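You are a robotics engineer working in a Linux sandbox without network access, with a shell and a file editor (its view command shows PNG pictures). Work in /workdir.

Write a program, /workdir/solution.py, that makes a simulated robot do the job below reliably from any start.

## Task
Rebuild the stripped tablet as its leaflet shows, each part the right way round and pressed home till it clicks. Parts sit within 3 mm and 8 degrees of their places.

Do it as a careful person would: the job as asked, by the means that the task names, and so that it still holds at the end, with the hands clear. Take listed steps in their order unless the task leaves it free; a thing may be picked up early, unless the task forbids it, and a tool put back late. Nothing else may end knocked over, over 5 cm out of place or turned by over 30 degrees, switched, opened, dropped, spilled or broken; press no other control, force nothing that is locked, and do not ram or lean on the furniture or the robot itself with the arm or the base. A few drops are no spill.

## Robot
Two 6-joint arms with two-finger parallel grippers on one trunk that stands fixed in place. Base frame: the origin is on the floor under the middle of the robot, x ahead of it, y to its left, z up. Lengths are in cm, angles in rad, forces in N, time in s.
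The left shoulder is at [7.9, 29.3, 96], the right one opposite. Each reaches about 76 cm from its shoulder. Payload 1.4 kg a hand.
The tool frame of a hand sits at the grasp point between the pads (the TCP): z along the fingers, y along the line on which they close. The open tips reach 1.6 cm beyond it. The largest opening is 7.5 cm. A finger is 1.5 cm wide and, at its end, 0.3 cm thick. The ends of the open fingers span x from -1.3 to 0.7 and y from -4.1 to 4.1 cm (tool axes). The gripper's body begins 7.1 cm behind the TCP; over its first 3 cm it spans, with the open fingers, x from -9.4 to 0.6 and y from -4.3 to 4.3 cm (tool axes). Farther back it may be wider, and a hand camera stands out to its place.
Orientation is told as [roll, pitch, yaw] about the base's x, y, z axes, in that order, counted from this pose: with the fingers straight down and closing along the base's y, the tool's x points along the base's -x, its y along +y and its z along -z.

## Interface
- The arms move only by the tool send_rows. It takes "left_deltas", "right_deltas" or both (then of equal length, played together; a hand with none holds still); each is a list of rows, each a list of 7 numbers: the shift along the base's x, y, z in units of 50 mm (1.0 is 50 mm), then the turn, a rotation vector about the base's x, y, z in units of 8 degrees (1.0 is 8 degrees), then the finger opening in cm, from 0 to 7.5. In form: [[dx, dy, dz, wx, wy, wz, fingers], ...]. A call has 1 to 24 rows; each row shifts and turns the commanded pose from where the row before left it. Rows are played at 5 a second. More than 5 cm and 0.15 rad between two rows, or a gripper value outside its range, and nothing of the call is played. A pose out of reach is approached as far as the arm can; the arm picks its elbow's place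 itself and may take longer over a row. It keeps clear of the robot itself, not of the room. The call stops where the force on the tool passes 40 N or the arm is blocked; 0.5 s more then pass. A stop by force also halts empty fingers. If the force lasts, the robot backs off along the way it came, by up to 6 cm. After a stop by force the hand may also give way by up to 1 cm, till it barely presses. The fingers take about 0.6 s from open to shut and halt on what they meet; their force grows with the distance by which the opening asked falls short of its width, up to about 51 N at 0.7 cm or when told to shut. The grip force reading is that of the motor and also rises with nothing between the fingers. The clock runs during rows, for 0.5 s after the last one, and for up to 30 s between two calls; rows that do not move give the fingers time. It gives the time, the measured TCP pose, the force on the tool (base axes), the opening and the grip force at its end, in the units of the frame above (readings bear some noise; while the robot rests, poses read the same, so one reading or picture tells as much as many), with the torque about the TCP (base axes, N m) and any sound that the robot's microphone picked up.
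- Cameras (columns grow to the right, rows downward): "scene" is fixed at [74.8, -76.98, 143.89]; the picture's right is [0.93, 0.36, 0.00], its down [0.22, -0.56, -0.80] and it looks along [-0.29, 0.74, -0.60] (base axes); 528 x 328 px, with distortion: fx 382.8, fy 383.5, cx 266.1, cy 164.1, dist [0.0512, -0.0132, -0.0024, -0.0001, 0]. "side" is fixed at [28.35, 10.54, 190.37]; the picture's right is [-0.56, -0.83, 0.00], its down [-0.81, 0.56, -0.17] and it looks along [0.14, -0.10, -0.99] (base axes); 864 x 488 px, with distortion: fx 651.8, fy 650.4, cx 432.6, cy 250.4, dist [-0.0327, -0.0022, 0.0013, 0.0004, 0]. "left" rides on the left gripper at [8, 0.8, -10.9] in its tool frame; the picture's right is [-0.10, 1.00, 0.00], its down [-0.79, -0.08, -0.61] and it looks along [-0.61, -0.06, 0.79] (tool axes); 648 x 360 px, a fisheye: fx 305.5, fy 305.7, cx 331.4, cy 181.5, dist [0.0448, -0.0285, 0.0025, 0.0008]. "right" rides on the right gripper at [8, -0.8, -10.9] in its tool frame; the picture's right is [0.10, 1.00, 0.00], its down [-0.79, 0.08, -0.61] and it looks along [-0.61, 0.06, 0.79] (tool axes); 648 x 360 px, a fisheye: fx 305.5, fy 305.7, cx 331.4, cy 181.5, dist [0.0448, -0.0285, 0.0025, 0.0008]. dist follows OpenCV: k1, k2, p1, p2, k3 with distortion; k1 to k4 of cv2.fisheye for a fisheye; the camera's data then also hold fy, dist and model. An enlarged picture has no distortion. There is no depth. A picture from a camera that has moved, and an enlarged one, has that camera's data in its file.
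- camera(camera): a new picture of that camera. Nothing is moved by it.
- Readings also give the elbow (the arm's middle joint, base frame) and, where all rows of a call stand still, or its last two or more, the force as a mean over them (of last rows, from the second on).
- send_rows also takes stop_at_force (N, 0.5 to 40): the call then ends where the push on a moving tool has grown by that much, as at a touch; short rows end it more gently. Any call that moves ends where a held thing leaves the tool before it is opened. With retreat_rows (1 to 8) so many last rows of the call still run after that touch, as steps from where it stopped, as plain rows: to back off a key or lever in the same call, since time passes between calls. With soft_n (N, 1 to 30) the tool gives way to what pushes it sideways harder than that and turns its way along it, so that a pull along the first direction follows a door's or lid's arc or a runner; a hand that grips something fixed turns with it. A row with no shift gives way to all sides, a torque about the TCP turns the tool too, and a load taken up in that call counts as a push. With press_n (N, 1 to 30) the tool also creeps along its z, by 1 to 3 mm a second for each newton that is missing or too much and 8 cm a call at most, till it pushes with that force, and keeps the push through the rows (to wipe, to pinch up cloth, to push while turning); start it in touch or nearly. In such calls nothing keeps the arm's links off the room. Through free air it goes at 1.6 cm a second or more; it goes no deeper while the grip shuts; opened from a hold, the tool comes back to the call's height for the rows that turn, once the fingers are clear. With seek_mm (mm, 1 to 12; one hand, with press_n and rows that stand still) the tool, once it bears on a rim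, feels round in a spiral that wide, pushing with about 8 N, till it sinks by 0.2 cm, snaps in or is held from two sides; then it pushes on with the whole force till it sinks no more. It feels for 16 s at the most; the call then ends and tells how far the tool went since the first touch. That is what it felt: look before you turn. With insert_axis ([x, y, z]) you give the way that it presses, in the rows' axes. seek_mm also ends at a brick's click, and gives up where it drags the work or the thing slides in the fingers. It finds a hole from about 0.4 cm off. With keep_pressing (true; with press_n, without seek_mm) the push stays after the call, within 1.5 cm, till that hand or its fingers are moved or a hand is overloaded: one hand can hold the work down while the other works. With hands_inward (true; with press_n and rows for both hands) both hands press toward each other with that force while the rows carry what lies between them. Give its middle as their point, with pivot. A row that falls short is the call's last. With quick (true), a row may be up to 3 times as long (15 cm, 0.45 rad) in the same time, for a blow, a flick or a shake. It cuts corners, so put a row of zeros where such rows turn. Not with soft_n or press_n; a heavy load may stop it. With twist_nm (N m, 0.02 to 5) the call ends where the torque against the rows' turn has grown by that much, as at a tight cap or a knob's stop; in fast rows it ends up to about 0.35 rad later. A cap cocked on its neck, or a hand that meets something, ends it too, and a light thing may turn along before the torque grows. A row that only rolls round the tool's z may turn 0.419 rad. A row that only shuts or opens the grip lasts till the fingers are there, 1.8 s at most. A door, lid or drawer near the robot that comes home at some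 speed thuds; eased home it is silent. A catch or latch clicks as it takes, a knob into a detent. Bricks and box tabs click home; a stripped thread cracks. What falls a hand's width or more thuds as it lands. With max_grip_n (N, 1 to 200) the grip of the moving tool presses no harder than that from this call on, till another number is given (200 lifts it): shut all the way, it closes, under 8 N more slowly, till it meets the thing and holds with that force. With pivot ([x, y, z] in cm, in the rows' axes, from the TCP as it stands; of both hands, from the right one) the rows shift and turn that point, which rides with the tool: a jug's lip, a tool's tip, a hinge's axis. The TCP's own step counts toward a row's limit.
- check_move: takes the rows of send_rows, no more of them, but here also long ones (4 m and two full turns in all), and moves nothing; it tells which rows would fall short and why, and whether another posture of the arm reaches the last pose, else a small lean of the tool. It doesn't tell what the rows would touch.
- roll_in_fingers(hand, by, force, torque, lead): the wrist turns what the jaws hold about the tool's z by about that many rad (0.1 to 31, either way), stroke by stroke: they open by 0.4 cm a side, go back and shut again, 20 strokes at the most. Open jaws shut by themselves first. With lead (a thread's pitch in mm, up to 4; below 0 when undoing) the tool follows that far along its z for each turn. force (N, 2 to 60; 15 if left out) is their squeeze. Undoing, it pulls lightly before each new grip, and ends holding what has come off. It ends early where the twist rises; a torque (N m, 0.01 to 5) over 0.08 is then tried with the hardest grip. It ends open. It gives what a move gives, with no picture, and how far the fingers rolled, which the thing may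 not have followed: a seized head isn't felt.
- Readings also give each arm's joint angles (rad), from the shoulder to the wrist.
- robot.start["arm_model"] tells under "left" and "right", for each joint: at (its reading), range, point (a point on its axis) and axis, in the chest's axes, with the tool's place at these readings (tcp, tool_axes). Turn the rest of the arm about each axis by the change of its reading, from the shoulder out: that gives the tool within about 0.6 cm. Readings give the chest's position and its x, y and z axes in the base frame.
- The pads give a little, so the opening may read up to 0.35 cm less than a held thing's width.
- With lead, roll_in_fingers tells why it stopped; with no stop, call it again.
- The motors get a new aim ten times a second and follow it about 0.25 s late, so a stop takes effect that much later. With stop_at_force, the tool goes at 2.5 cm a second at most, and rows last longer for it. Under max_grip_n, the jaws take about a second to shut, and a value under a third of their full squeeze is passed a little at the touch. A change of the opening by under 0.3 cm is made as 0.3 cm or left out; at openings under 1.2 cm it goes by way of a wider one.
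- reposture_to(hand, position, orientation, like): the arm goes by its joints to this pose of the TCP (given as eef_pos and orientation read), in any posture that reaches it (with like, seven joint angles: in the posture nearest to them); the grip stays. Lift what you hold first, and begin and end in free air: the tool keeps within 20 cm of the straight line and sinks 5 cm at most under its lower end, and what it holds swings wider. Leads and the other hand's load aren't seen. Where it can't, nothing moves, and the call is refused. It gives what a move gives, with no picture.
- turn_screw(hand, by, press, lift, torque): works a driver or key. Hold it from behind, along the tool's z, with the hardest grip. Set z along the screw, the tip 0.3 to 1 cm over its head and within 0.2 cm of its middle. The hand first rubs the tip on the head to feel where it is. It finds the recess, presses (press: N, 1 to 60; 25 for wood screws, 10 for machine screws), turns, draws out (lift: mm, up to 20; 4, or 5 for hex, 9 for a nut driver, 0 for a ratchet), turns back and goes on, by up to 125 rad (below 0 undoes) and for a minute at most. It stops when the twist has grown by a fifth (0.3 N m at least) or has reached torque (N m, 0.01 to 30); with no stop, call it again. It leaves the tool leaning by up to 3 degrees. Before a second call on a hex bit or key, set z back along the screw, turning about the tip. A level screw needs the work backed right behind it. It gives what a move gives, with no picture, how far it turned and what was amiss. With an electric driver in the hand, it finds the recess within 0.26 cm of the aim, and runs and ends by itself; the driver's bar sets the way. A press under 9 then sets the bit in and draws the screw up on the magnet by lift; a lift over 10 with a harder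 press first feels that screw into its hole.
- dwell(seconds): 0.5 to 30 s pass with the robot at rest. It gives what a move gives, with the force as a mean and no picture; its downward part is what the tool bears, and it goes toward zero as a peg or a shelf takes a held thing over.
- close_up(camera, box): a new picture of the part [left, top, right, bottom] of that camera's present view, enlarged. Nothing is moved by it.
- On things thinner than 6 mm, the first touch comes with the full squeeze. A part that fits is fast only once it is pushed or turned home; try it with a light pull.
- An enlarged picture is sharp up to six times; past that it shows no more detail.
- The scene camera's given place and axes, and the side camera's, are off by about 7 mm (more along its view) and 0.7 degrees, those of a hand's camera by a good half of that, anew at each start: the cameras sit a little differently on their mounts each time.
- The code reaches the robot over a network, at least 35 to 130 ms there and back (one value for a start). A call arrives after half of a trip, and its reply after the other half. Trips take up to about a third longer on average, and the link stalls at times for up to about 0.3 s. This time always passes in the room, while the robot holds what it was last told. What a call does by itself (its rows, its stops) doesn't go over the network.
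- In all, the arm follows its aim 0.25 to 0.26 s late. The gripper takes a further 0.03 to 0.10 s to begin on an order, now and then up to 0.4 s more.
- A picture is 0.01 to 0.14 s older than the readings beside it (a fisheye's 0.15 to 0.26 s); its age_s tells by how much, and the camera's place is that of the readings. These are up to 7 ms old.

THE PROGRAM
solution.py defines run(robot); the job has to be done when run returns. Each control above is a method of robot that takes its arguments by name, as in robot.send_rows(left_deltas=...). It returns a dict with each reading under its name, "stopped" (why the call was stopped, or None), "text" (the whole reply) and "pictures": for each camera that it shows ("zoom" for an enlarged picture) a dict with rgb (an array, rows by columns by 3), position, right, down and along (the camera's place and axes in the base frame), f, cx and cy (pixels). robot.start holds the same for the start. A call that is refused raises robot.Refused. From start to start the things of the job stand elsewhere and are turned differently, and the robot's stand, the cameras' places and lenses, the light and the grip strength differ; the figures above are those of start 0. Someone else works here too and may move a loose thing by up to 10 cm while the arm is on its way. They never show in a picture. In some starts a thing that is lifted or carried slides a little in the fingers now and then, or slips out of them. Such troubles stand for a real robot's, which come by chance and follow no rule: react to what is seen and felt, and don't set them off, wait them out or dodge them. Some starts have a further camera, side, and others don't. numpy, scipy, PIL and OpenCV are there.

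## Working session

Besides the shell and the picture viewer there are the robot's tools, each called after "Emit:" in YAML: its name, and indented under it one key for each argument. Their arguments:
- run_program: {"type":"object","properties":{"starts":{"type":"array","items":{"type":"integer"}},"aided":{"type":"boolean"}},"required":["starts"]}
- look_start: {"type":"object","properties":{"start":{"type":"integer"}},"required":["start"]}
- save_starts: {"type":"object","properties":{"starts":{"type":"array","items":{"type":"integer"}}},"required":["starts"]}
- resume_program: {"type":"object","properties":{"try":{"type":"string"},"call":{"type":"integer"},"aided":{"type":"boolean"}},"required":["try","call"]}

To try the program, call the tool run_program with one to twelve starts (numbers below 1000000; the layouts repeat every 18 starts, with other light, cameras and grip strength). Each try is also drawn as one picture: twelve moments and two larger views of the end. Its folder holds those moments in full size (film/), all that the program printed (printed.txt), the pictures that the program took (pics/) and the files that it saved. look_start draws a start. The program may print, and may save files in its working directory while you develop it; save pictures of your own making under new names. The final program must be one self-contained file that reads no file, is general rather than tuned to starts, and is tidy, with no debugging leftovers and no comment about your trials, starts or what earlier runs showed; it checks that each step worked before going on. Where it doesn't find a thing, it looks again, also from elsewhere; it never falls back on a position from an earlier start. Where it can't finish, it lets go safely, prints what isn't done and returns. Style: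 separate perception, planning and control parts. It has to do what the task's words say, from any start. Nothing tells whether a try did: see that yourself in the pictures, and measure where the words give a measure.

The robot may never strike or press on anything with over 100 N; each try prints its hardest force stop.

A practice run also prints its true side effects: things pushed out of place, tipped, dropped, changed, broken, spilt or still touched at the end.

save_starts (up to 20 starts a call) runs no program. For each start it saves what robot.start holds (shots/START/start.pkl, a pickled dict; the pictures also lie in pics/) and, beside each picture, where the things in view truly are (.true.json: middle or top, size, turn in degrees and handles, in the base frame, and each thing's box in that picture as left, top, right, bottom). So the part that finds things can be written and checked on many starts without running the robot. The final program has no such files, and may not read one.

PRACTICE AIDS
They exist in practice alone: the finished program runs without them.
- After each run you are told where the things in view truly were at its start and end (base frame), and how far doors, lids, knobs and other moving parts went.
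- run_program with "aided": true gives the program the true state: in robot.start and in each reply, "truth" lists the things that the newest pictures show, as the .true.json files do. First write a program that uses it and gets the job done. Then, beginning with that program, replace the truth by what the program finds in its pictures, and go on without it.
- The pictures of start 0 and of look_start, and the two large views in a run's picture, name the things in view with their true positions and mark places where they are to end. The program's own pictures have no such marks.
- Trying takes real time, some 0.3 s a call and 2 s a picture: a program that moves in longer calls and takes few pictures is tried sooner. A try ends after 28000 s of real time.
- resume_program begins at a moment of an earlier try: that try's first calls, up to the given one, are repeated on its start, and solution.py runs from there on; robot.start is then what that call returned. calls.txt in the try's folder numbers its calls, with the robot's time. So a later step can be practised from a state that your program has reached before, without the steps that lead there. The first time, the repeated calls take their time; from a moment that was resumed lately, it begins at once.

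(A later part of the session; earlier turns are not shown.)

View /workdir/v/p1.png

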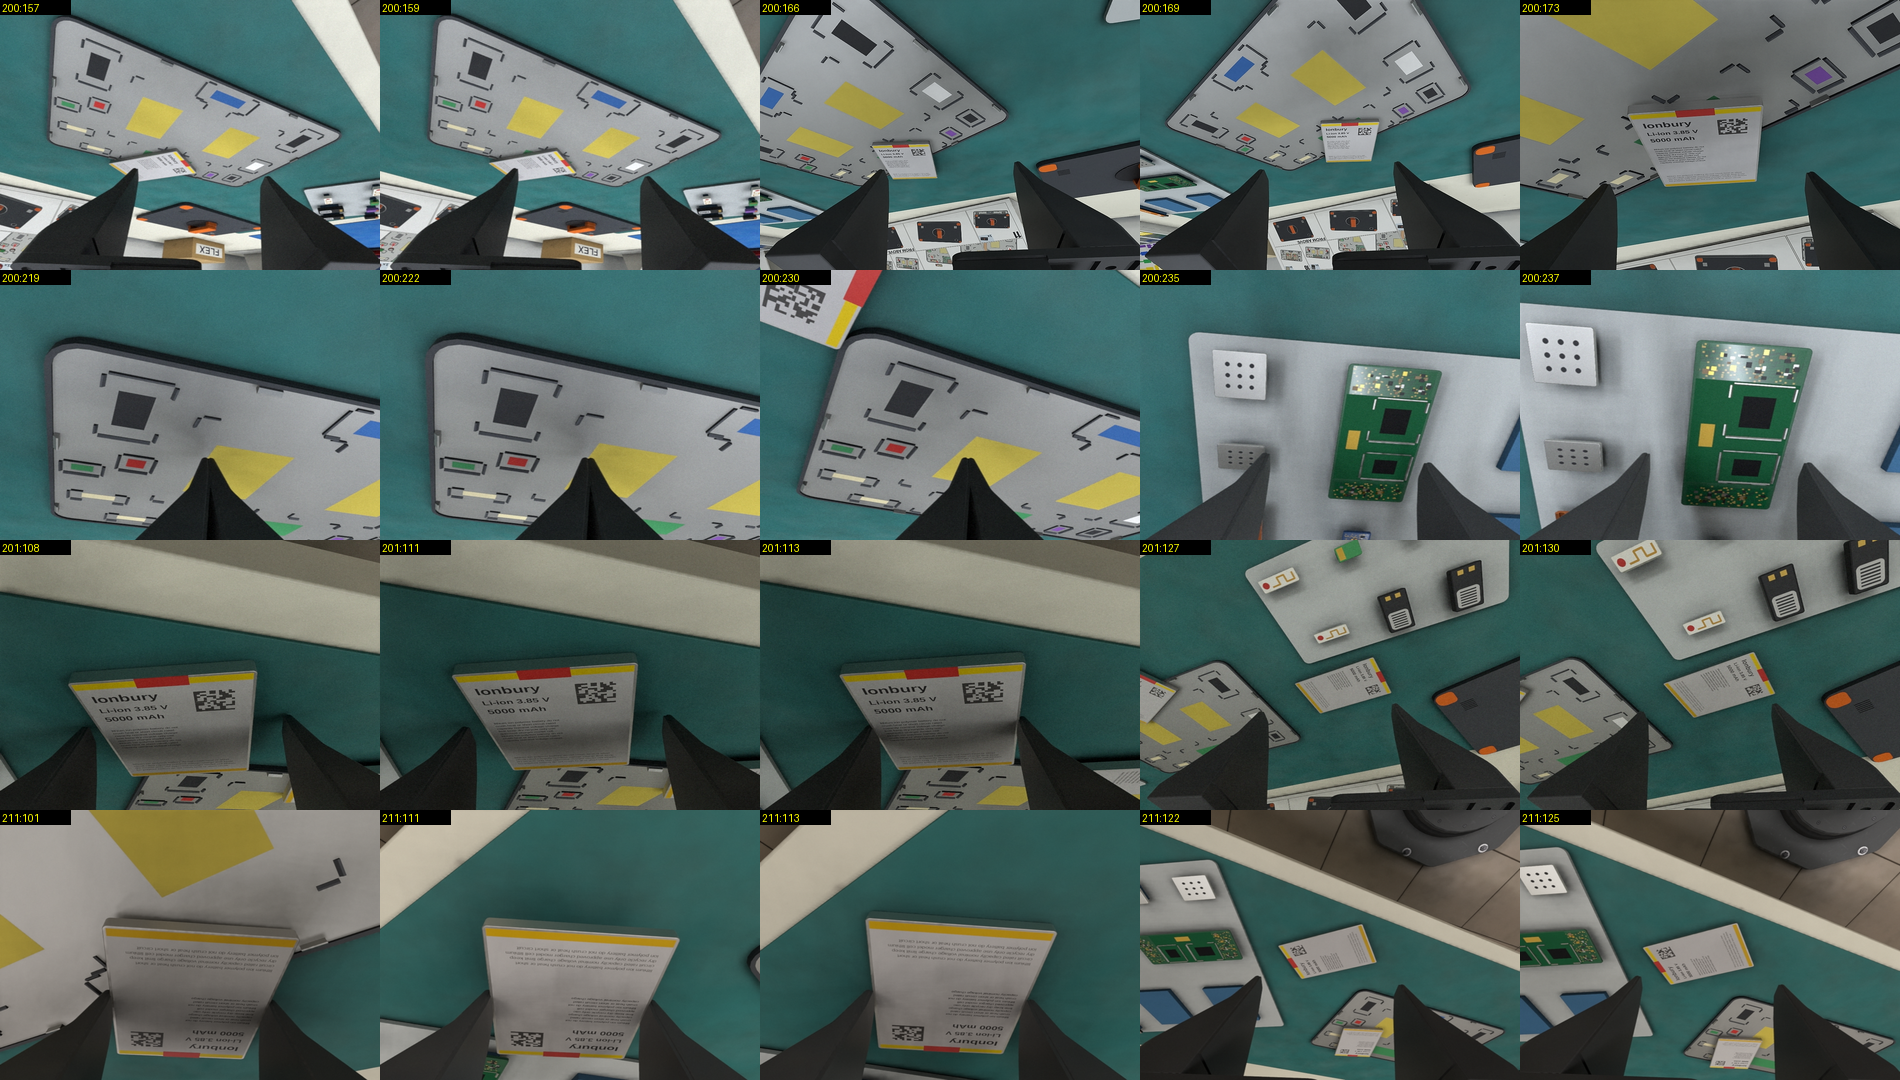

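View /workdir/v/p2.png

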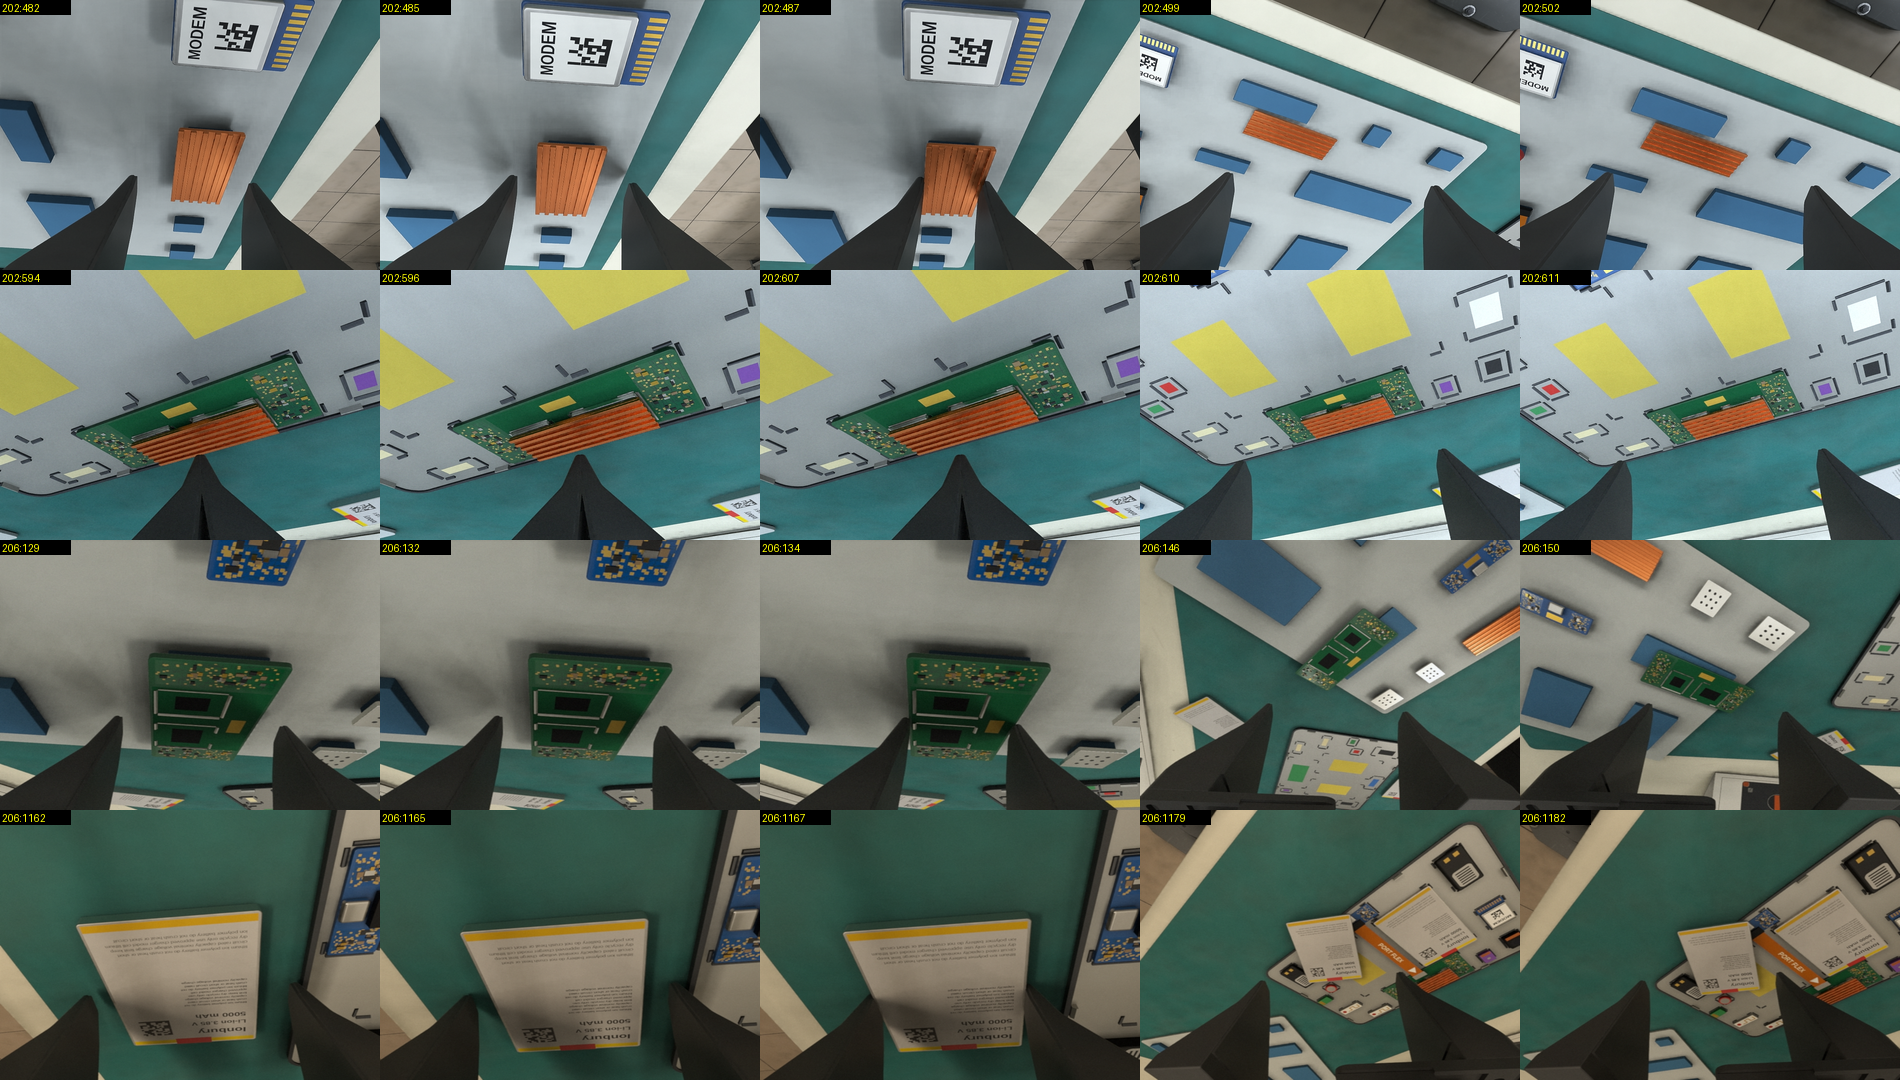

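View /workdir/v/p3.png

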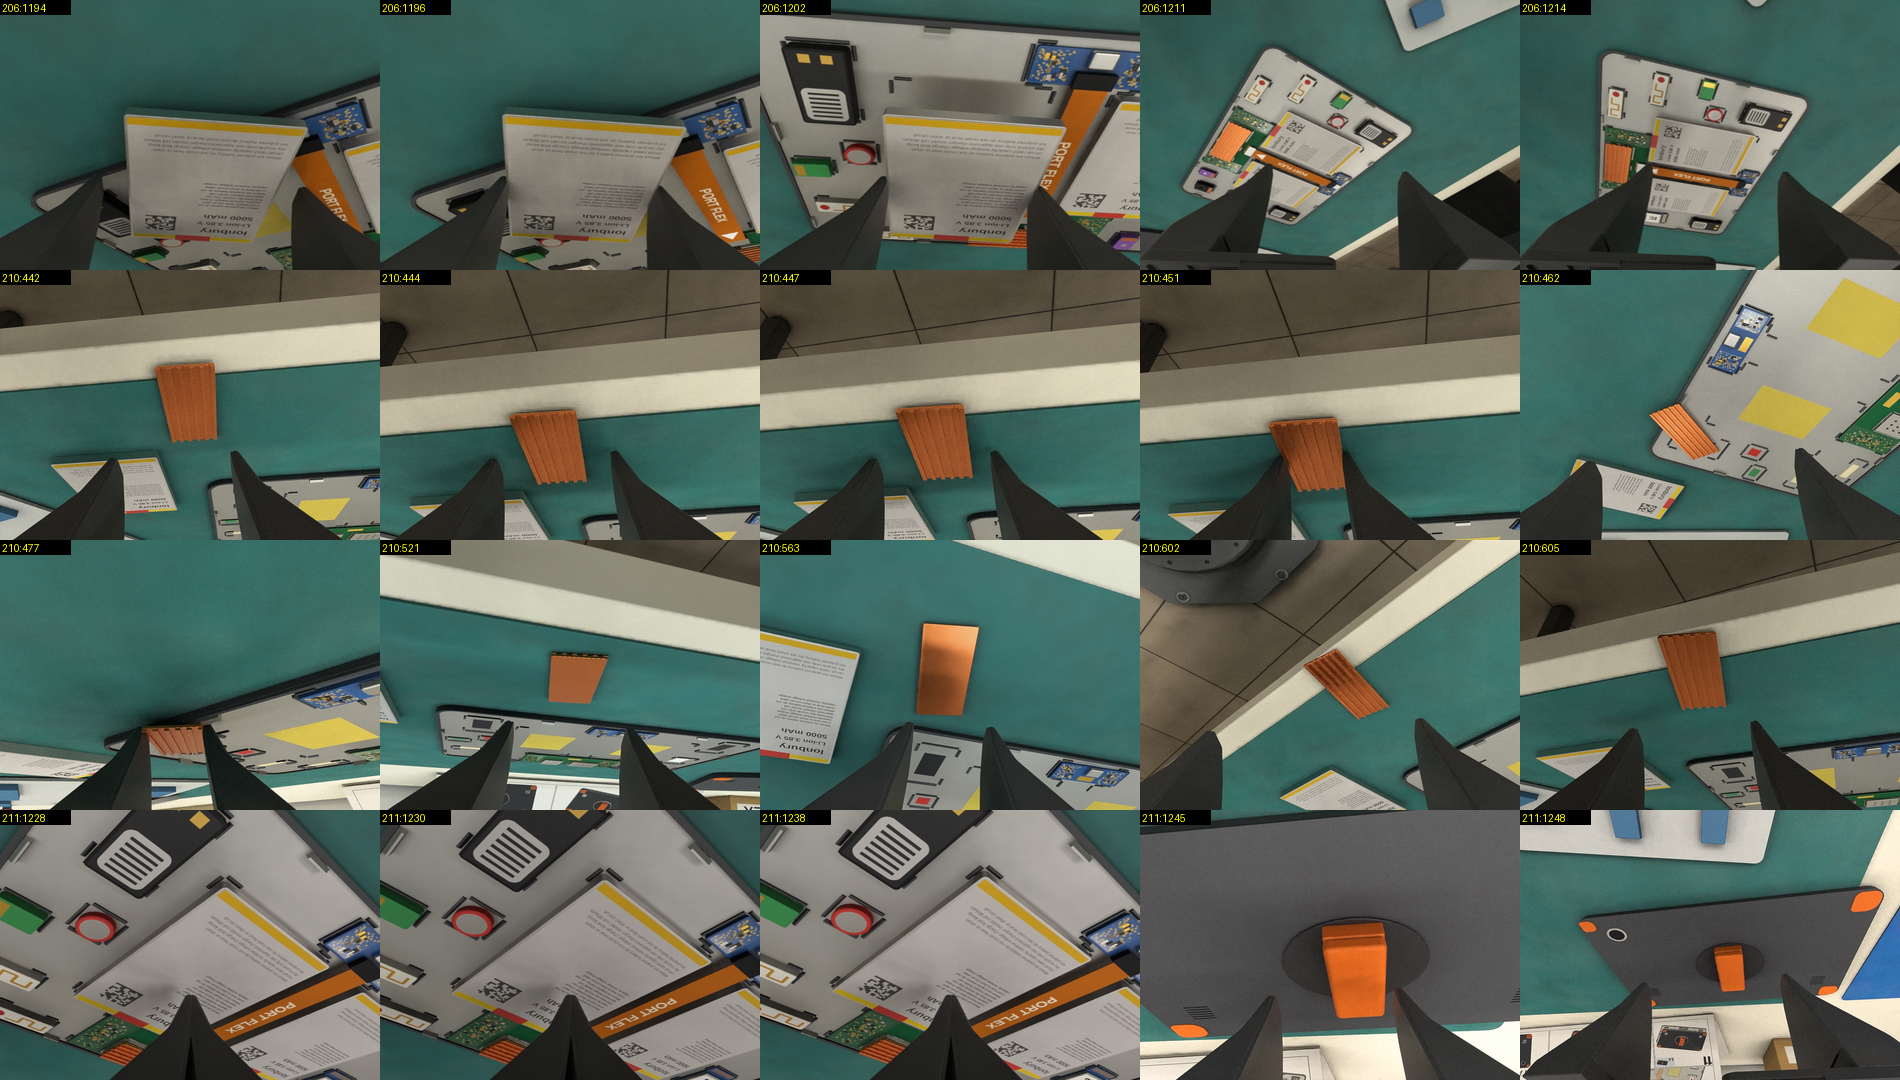

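```bash
cd /workdir; cat src/25_scene.py
```

```text
def spread(model):
    """The search's pixels per cm and step of yaw that suit a model's size."""
    density = np.clip(12 / np.sqrt(model.radius), 2.0, 12.0)
    return density, 2.2 / (model.radius * density)


def misfit(model, A, B):
    """How far a model's corners lie from each other at two poses, along B's x or y at the most."""
    return np.abs(apply(inv(B) @ A, model.corners) - model.corners)[:, :2].max()


def alike(kind, T, reference):
    """Of the poses in which a part looks as at T, the one that is turned least from a reference."""
    period = SYMMETRY.get(kind, 2 * np.pi)
    return T @ flat(0, 0, 0, period * np.round(yaw_of(inv(T) @ reference) / period))


def distinct(found, spacing):
    """The poses of some (score, pose) pairs, the best first, but for those next to a better one."""
    poses = []
    for _, T in sorted(found, key=lambda item: -item[0]):
        poses += [T] if all(apart(T, U) > spacing for U in poses) else []
    return poses


def telling(picture, kind):
    """What a part is fitted to. The heat sink's fins would match one another, so only its outline counts."""
    return picture.stencil(COPPER) if kind == "heat sink" else picture


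def attitudes(kind):
    """The ways, other than level and upright, in which a part may come to lie, as turns about its middle."""
    model, turns = MODELS[kind], [(0, np.pi, 0)]
    for angle in np.arange(0, SYMMETRY.get(kind, 2 * np.pi) - 0.001, np.pi / 2):
        axis = np.array([np.cos(angle), np.sin(angle), 0])
        narrow = np.abs(axis[1::-1]) @ model.size[:2] < 3.7
        turns += [axis * np.radians(degrees) for degrees in ((45, 90, 140) if narrow else (12,))]
    return [pose(rot=turn(spin)) @ pose(-model.middle) for spin in turns]


class Thing:
    """A model at a pose in an anchor's frame; while a hand holds it, in that hand's frame."""

    def __init__(self, kind, anchor, local=np.eye(4), firm=True):
        self.kind, self.model = kind, MODELS[kind]
        self.anchor, self.local, self.holder = anchor, local, None
        self.grasped = None     # its pose in the hand when it was taken, or after it last slid
        self.width = None       # the fingers' opening when it was taken
        self.firm = firm        # it lies level at a known height
        self.fixed = False      # it has clicked home
        self.lost = False       # it has to be looked for, starting where it was
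        self.doubts = 0         # how many pictures running have shown it the other way round
        self.shifts = 0         # how often it has been moved to make it easier to take
        self.haunts = []        # the poses at which it has been missed since it was last held

    @property
    def pose(self):
        return (self.holder.hand(self.anchor) if self.holder else self.anchor.pose) @ self.local

    @property
    def riding(self):
        """Whether it lies firmly on the shell or the tray that carries its anchor."""
        return self.firm and not self.holder and self.local[2, 3] > -0.1

    @property
    def toppled(self):
        return tilt_of(self.pose) > 0.6

    @property
    def top(self):
        return apply(self.pose, self.model.skin)[:, 2].max()

    def rest(self, anchor, T, firm):
        self.anchor, self.local, self.holder = anchor, inv(anchor.pose) @ T, None
        self.firm, self.lost = firm, False


class Scene:
    """Everything found so far, kept up to date from the hands' pictures."""

    def __init__(self):
        self.things, self.bases = [], {}
        self.mat = None         # the shell's pose as it was found

    def add(self, *arguments):
        self.things.append(Thing(*arguments))
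        return self.things[-1]

    def add_base(self, name, T):
        """The shell, or a tray with the parts that belong on its pedestals."""
        self.bases[name] = self.add(name, Anchor(T))
        if name == "shell":
            self.mat = T
        for kind, x, y in TRAYS.get(name, []):
            if kind != "battery":
                self.add(kind, self.bases[name].anchor, flat(x, y, PEDESTAL))

    def move_anchor(self, anchor, T, doubt):
        """The shell or a tray has been moved with what rides on it; what lies beside it stays."""
        T = levelled(T, anchor.pose[2, 3])
        for thing in self.things:
            if thing.anchor is anchor and not thing.riding and not thing.holder:
                thing.local = inv(T) @ thing.pose
        anchor.pose = T
        anchor.jolt(doubt)

    def first(self, kind):
        return next(thing for thing in self.things if thing.kind == kind)

    def nearest_anchor(self, T):
        def distance(base):
            return np.linalg.norm(np.maximum(np.abs((inv(base.pose) @ T)[:2, 3]) - base.model.size[:2] / 2, 0))
        return min(self.bases.values(), key=distance).anchor

    def lying(self, skip=()):
        return [t for t in self.things if not t.holder and not t.lost and t not in skip]

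    def off_mat(self, points, margin=0):
        return (np.abs(apply(inv(self.mat), points)[:, :2] - MAT_MIDDLE) - margin > MAT_HALF).any(1)

    def ground(self, points, skip=(), overhead=True):
        """The height of whatever is topmost at each point, with or without what juts out overhead."""
        heights = MAT_TOP - MAT_THICKNESS * self.off_mat(points)
        for thing in self.lying(skip):
            T = thing.pose
            if np.linalg.norm(points[:, :2] - T[:2, 3], axis=1).min() < thing.model.radius + 0.5:
                local = apply(inv(T), points)
                tops = points[:, 2] + thing.model.height(local) - local[:, 2]
                heights = np.maximum(heights, tops * (overhead | (local[:, 2] > -0.25) | (thing.model.level < 0)))
        return heights

    def under(self, model, T, skip=(), margin=0.0):
        """The ground's heights over a model's footprint, widened by a margin."""
        x, y = (np.linspace(-half, half, int(half / 0.2) + 3) for half in model.size[:2] / 2 + margin)
        return self.ground(apply(T, np.stack(np.broadcast_arrays(x[:, None], y, 0), -1).reshape(-1, 3)), skip)

    def ceiling(self, points, margin):
        """The top of the tallest thing that comes within a margin of each point, as seen from above."""
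        heights = np.full(len(points), MAT_TOP)
        for thing in self.lying():
            frame = inv(levelled(thing.pose))
            outline, local = apply(frame @ thing.pose, thing.model.skin)[:, :2], apply(frame, points)[:, :2]
            near = ((local > outline.min(0) - margin) & (local < outline.max(0) + margin)).all(1)
            heights[near] = np.maximum(heights[near], thing.top)
        return heights

    def clearance(self, thing, T):
        """How high over the ground a thing would be at a pose. What only touches its flanks doesn't count."""
        points = apply(T, thing.model.skin)
        inward = (apply(T, thing.model.middle) - points) * (1, 1, 0)
        drawn = points + inward * np.minimum(1, 0.2 / (np.linalg.norm(inward, axis=1, keepdims=True) + 1e-9))
        return (points[:, 2] - self.ground(drawn, [thing], False)).min()

    def unrest(self, thing, T):
        """How far a thing's middle would sink if it tipped a little from a pose."""
        middle = pose(apply(T, thing.model.middle))
        tips = [middle @ pose(rot=turn(angle * np.array([np.cos(way), np.sin(way), 0]))) @ inv(middle) @ T
                for angle in (0.25, 0.6) for way in yaw_of(T) + np.arange(4) * np.pi / 2]
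        return max(0, max(self.clearance(thing, U) for U in tips) - self.clearance(thing, T))

    def settle(self, thing, T, camera, span):
        """A pose moved along a camera's line of sight, by up to `span` in height, till the thing touches the ground."""
        rises = np.arange(-span, span, 0.1)
        gaps = np.array([self.clearance(thing, at_height(T, camera, T[2, 3] + rise)) for rise in rises])
        best = np.argmin(np.maximum(np.abs(gaps), 0.05) + 0.03 * np.abs(rises))
        return at_height(T, camera, T[2, 3] + rises[best] - np.clip(gaps[best], -0.1, 0.1))

    def balanced(self, thing, T):
        """Whether the ground bears a level thing on all sides of its middle."""
        reach = 0.12 * thing.model.size[:2]
        under = self.ground(apply(T, np.c_[rounded(0, 0, *2 * reach), np.zeros(4)]), [thing])
        return under.min() > T[2, 3] - 0.04

    # -- looking

    def bodies(self, arm, camera, skip):
        """The known things but those to skip, in the camera's frame."""
        return [(t.model, inv(arm.mount) @ t.local if t.holder is arm else inv(camera) @ t.pose)
                for t in self.things if not t.lost and t not in skip]

    def sight(self, arm, picture, anchor, skip, reach):
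        """Where a picture shows the hand to be, as (pose, covariance), by the things that ride
        on an anchor. They are searched for within `reach` if need be. None if they don't show."""
        members = [t for t in self.lying(skip) if t.anchor is anchor and t.riding]
        if not members:
            return None
        believed, doubt = arm.hand(anchor), arm.belief.doubt(arm.q, anchor)
        camera, pivot = believed @ arm.mount, flat(*believed[:3, 3])
        group = [(t.model, inv(pivot) @ t.pose) for t in members]
        held = [t for t in self.things if t.holder is arm]
        context = [(t.model, inv(arm.mount) @ t.local) for t in held]
        riders = [(m, inv(pivot) @ camera @ T) for m, T in self.bodies(arm, camera, members + held)]

        def match(guess, sigma, slack, start=None):
            return fit(picture, group, guess, sigma, context, slack, start, riders)

        def guesses():
            yield inv(camera) @ pivot
            yaws = yaw_of(anchor.pose) + np.linspace(-0.32, 0.32, 9)
            for rise in (0, 1.2, -1.2, 2.4, -2.4)[:(reach > 0) * (5 if doubt[2] > 0.4 else 1)]:
                centre = anchor.pose[:3, 3] + (0, 0, rise)
                bodies = [(t.model, t.local) for t in members]
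                for _, T in search(picture, camera, bodies, centre, reach, yaws, 3, count=2):
                    yield inv(camera) @ T @ inv(anchor.pose) @ pivot

        best = match(inv(camera) @ pivot, 2 * doubt, 0.1 if doubt[:3].max() < 0.15 else 0.5)
        if best.score < 0.8 and doubt[:3].max() < 0.15:
            best = max(best, match(inv(camera) @ pivot, 2 * doubt, 0.5), key=lambda r: r.score)
        if best.score < 0.75 and (best.count > 200 * best.score or doubt[0] > 0.8):
            loose = np.maximum(3 * doubt, (2, 2, 0.3, 0.015, 0.015, 0.1))
            for guess in guesses():
                result = match(guess, loose, 0.3, match(guess, loose, 1.4).pose)
                if result.score > max(0.55, best.score + 0.08) and result.count > max(250, best.count):
                    best = result
                if best.score > 0.62:
                    break
        TRACE("sight", arm, picture, [(m, best.pose @ P) for m, P in group], context + [(m, best.pose @ P) for m, P in riders], best)  # DEV
        if best.score < 0.55 or best.count < 100 or best.score * best.count < 95:
            return None
        covariance = 4 * best.covariance + np.diag(np.repeat([0.005, 0.0005], 3) ** 2)
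        return pivot @ inv(best.pose) @ inv(arm.mount), covariance

    def measure(self, arm, picture, thing, expected, sigma, slack):
        """Fit a thing that is expected at a pose in its anchor's frame, or in the hand that
        holds it. The result's pose is in that same frame."""
        camera = arm.camera(thing.anchor)
        frame = inv(arm.mount) if thing.holder is arm else inv(camera) @ thing.anchor.pose
        context = self.bodies(arm, camera, [thing])
        pivot = expected if thing.holder else levelled(expected)
        group = [(thing.model, inv(pivot) @ expected)]
        result = fit(telling(picture, thing.kind), group, frame @ pivot, sigma, context, slack)
        T = result.pose @ inv(pivot) @ expected
        TRACE("measure " + thing.kind, arm, picture, [(thing.model, T)], context, result)  # DEV
        quality = result.score * min(1.0, result.count / 25, 4 * likeness(picture, thing.model, T, (1.0, 0.4)))
        return result._replace(pose=alike(thing.kind, inv(frame) @ T, expected), score=quality)

    def track(self, arm, picture, thing, grounded):
        """Fit a lying thing near where it was. `grounded` tells that the picture also shows where
        the ground is. Returns the fit's quality, its pose in the anchor's frame and whether it is firm."""
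        def attempt(local, firm, height, tilt, reaches=((0.35, 0.1), (1.2, 0.3))):
            best = None
            for slack, spin in reaches:
                result = self.measure(arm, picture, thing, local, (slack, slack, height, tilt, tilt, spin), slack)
                best = result if best is None or result.score > best.score else best
                if best.score > 0.7:
                    break
            return best.score, levelled(best.pose, local[2, 3]) if firm else best.pose, firm

        if grounded and thing.firm:
            return attempt(thing.local, True, 0.03, 0.006)
        score, local, _ = attempt(thing.local, False, 0.3, 0.06)
        if not grounded or thing.kind == "cover":
            return score, local, thing.firm
        frame, camera = thing.anchor.pose, arm.camera(thing.anchor)
        resting = inv(frame) @ self.settle(thing, frame @ local, camera, 0.8)
        options = [(0, (score, local, False)), (0.06, attempt(resting, False, 0.05, 0.06, [(0.2, 0.1)]))]
        if tilt_of(local) < 0.3:
            T = self.settle(thing, frame @ levelled(local), camera, 0.8)
            if self.balanced(thing, T):
                options.append((0.1, attempt(inv(frame) @ T, True, 0.03, 0.006, [(0.3, 0.1)])))
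        return max(options, key=lambda option: option[0] + option[1][0])[1]

    def oddity(self, picture, camera, anchor):
        """The place on the shell or a tray where a picture shows most that nothing known accounts for,
        as (how much, pose)."""
        base = next(base for base in self.bases.values() if base.anchor is anchor)
        strange = strange_edges(picture, [(t.model, inv(camera) @ t.pose) for t in [base] + self.lying([base])])
        x, y = (np.arange(-half, half, 0.05) for half in base.model.size[:2] / 2)
        points = apply(base.pose, np.stack(np.broadcast_arrays(x[:, None], y, 0.4), -1))
        uv = picture.project(apply(inv(camera), points))
        density = cv2.GaussianBlur(sample(strange.astype(np.float32), uv) * picture.shows(uv), (0, 0), 12)
        return density.max(), pose(points.reshape(-1, 3)[density.argmax()])

    def hunt(self, picture, camera, thing, centre, reach, toppled=True):
        """Where a lost thing may be within reach of a place, the likeliest first, as (quality, pose).
        If it doesn't show level, it is looked for leaning and in the ways in which it may have toppled."""
        model, period = thing.model, SYMMETRY.get(thing.kind, 2 * np.pi)
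        density, stride = spread(model)
        known = outlines(picture, [(t.model, inv(camera) @ t.pose) for t in self.lying()])
        shapes = telling(picture, thing.kind)

        def roughs(attitude, period, count):
            yaws = np.linspace(0, period, int(period / stride) + 1, endpoint=False)
            middle = np.r_[centre[:2], MAT_TOP + 0.8]
            return [(score, T @ attitude) for score, T in
                    search(picture, camera, [(model, attitude)], middle, reach, yaws, density, count, False, known)]

        def judge(rough, tilt, flips):
            guess = inv(camera) @ self.settle(thing, rough, camera, 1.6)
            about = pose(apply(guess, model.middle), camera[:3, :3].T)
            fits = [(fit(shapes, [(model, P)], about, (1, 1, 0.2, tilt, tilt, 0.2), slack=2 / density), P)
                    for P in (inv(about) @ guess @ flat(0, 0, 0, flip) for flip in flips)]
            result, P = max(fits, key=lambda item: item[0].evidence)
            seen = result.pose @ P
            uv = picture.project(apply(seen, model.points[~model.lower])).astype(int)
            shown = picture.shows(uv)
            novelty = 1 - known[tuple(uv[shown].T[::-1])].sum() / len(uv)
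            T = camera @ seen
            upside_down = facing(model, seen)[0] is not model
            quality = result.score ** (1 + upside_down) * likeness(picture, model, seen) ** 0.3
            quality *= 1 - min(0.5, 2 * clutter(picture, model, seen))
            quality *= np.prod(np.minimum(1, (result.count / 40, 0.55 + novelty, 1.5 * shown.mean())))
            if abs(unit(seen[:3, 3]) @ seen[:3, 2]) + model.size[2] / model.size[:2].min() < 0.4:
                quality = min(quality, 0.54)    # seen edge on, it can't be told from any other line
            TRACE("hunt %s q=%.2f" % (thing.kind, quality), None, picture, [(model, seen)], [], result) if quality > 0.2 else 0  # DEV
            twin = any(apart(t.pose, T) < max(1.2, 0.6 * model.radius) and t.kind == thing.kind for t in self.lying())
            if twin or self.off_mat(T[None, :3, 3], 7) and apart(T, thing.pose) > 13:
                quality = 0.0
            weight = result.evidence ** 0.3 * (1 + 0.1 * (T[:3, 2] @ thing.pose[:3, 2] > 0.85))
            if toppled and quality > 0.4:
                weight *= 1 - min(0.25, self.unrest(thing, self.settle(thing, T, camera, 0.5)))
            return quality, weight, alike(thing.kind, T, thing.pose)

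        flips = (0, np.pi)[:1 + (period > 4)]
        found = [judge(T, 0.07, flips) for _, T in roughs(pose(-model.middle), period, 8)]
        if thing.kind != "cover" and all(quality < 0.8 for quality, _, _ in found):
            others = [item for attitude in attitudes(thing.kind) if toppled or tilt_of(attitude) < 0.6
                      for item in roughs(attitude, 2 * np.pi, 3)]
            found += [judge(T, 0.2, flips) for _, T in sorted(others, key=lambda item: -item[0])[:16 if toppled else 6]]
        found.sort(key=lambda item: -item[0] * item[1])
        return [(quality, T) for quality, _, T in found if quality > 0.4]
```

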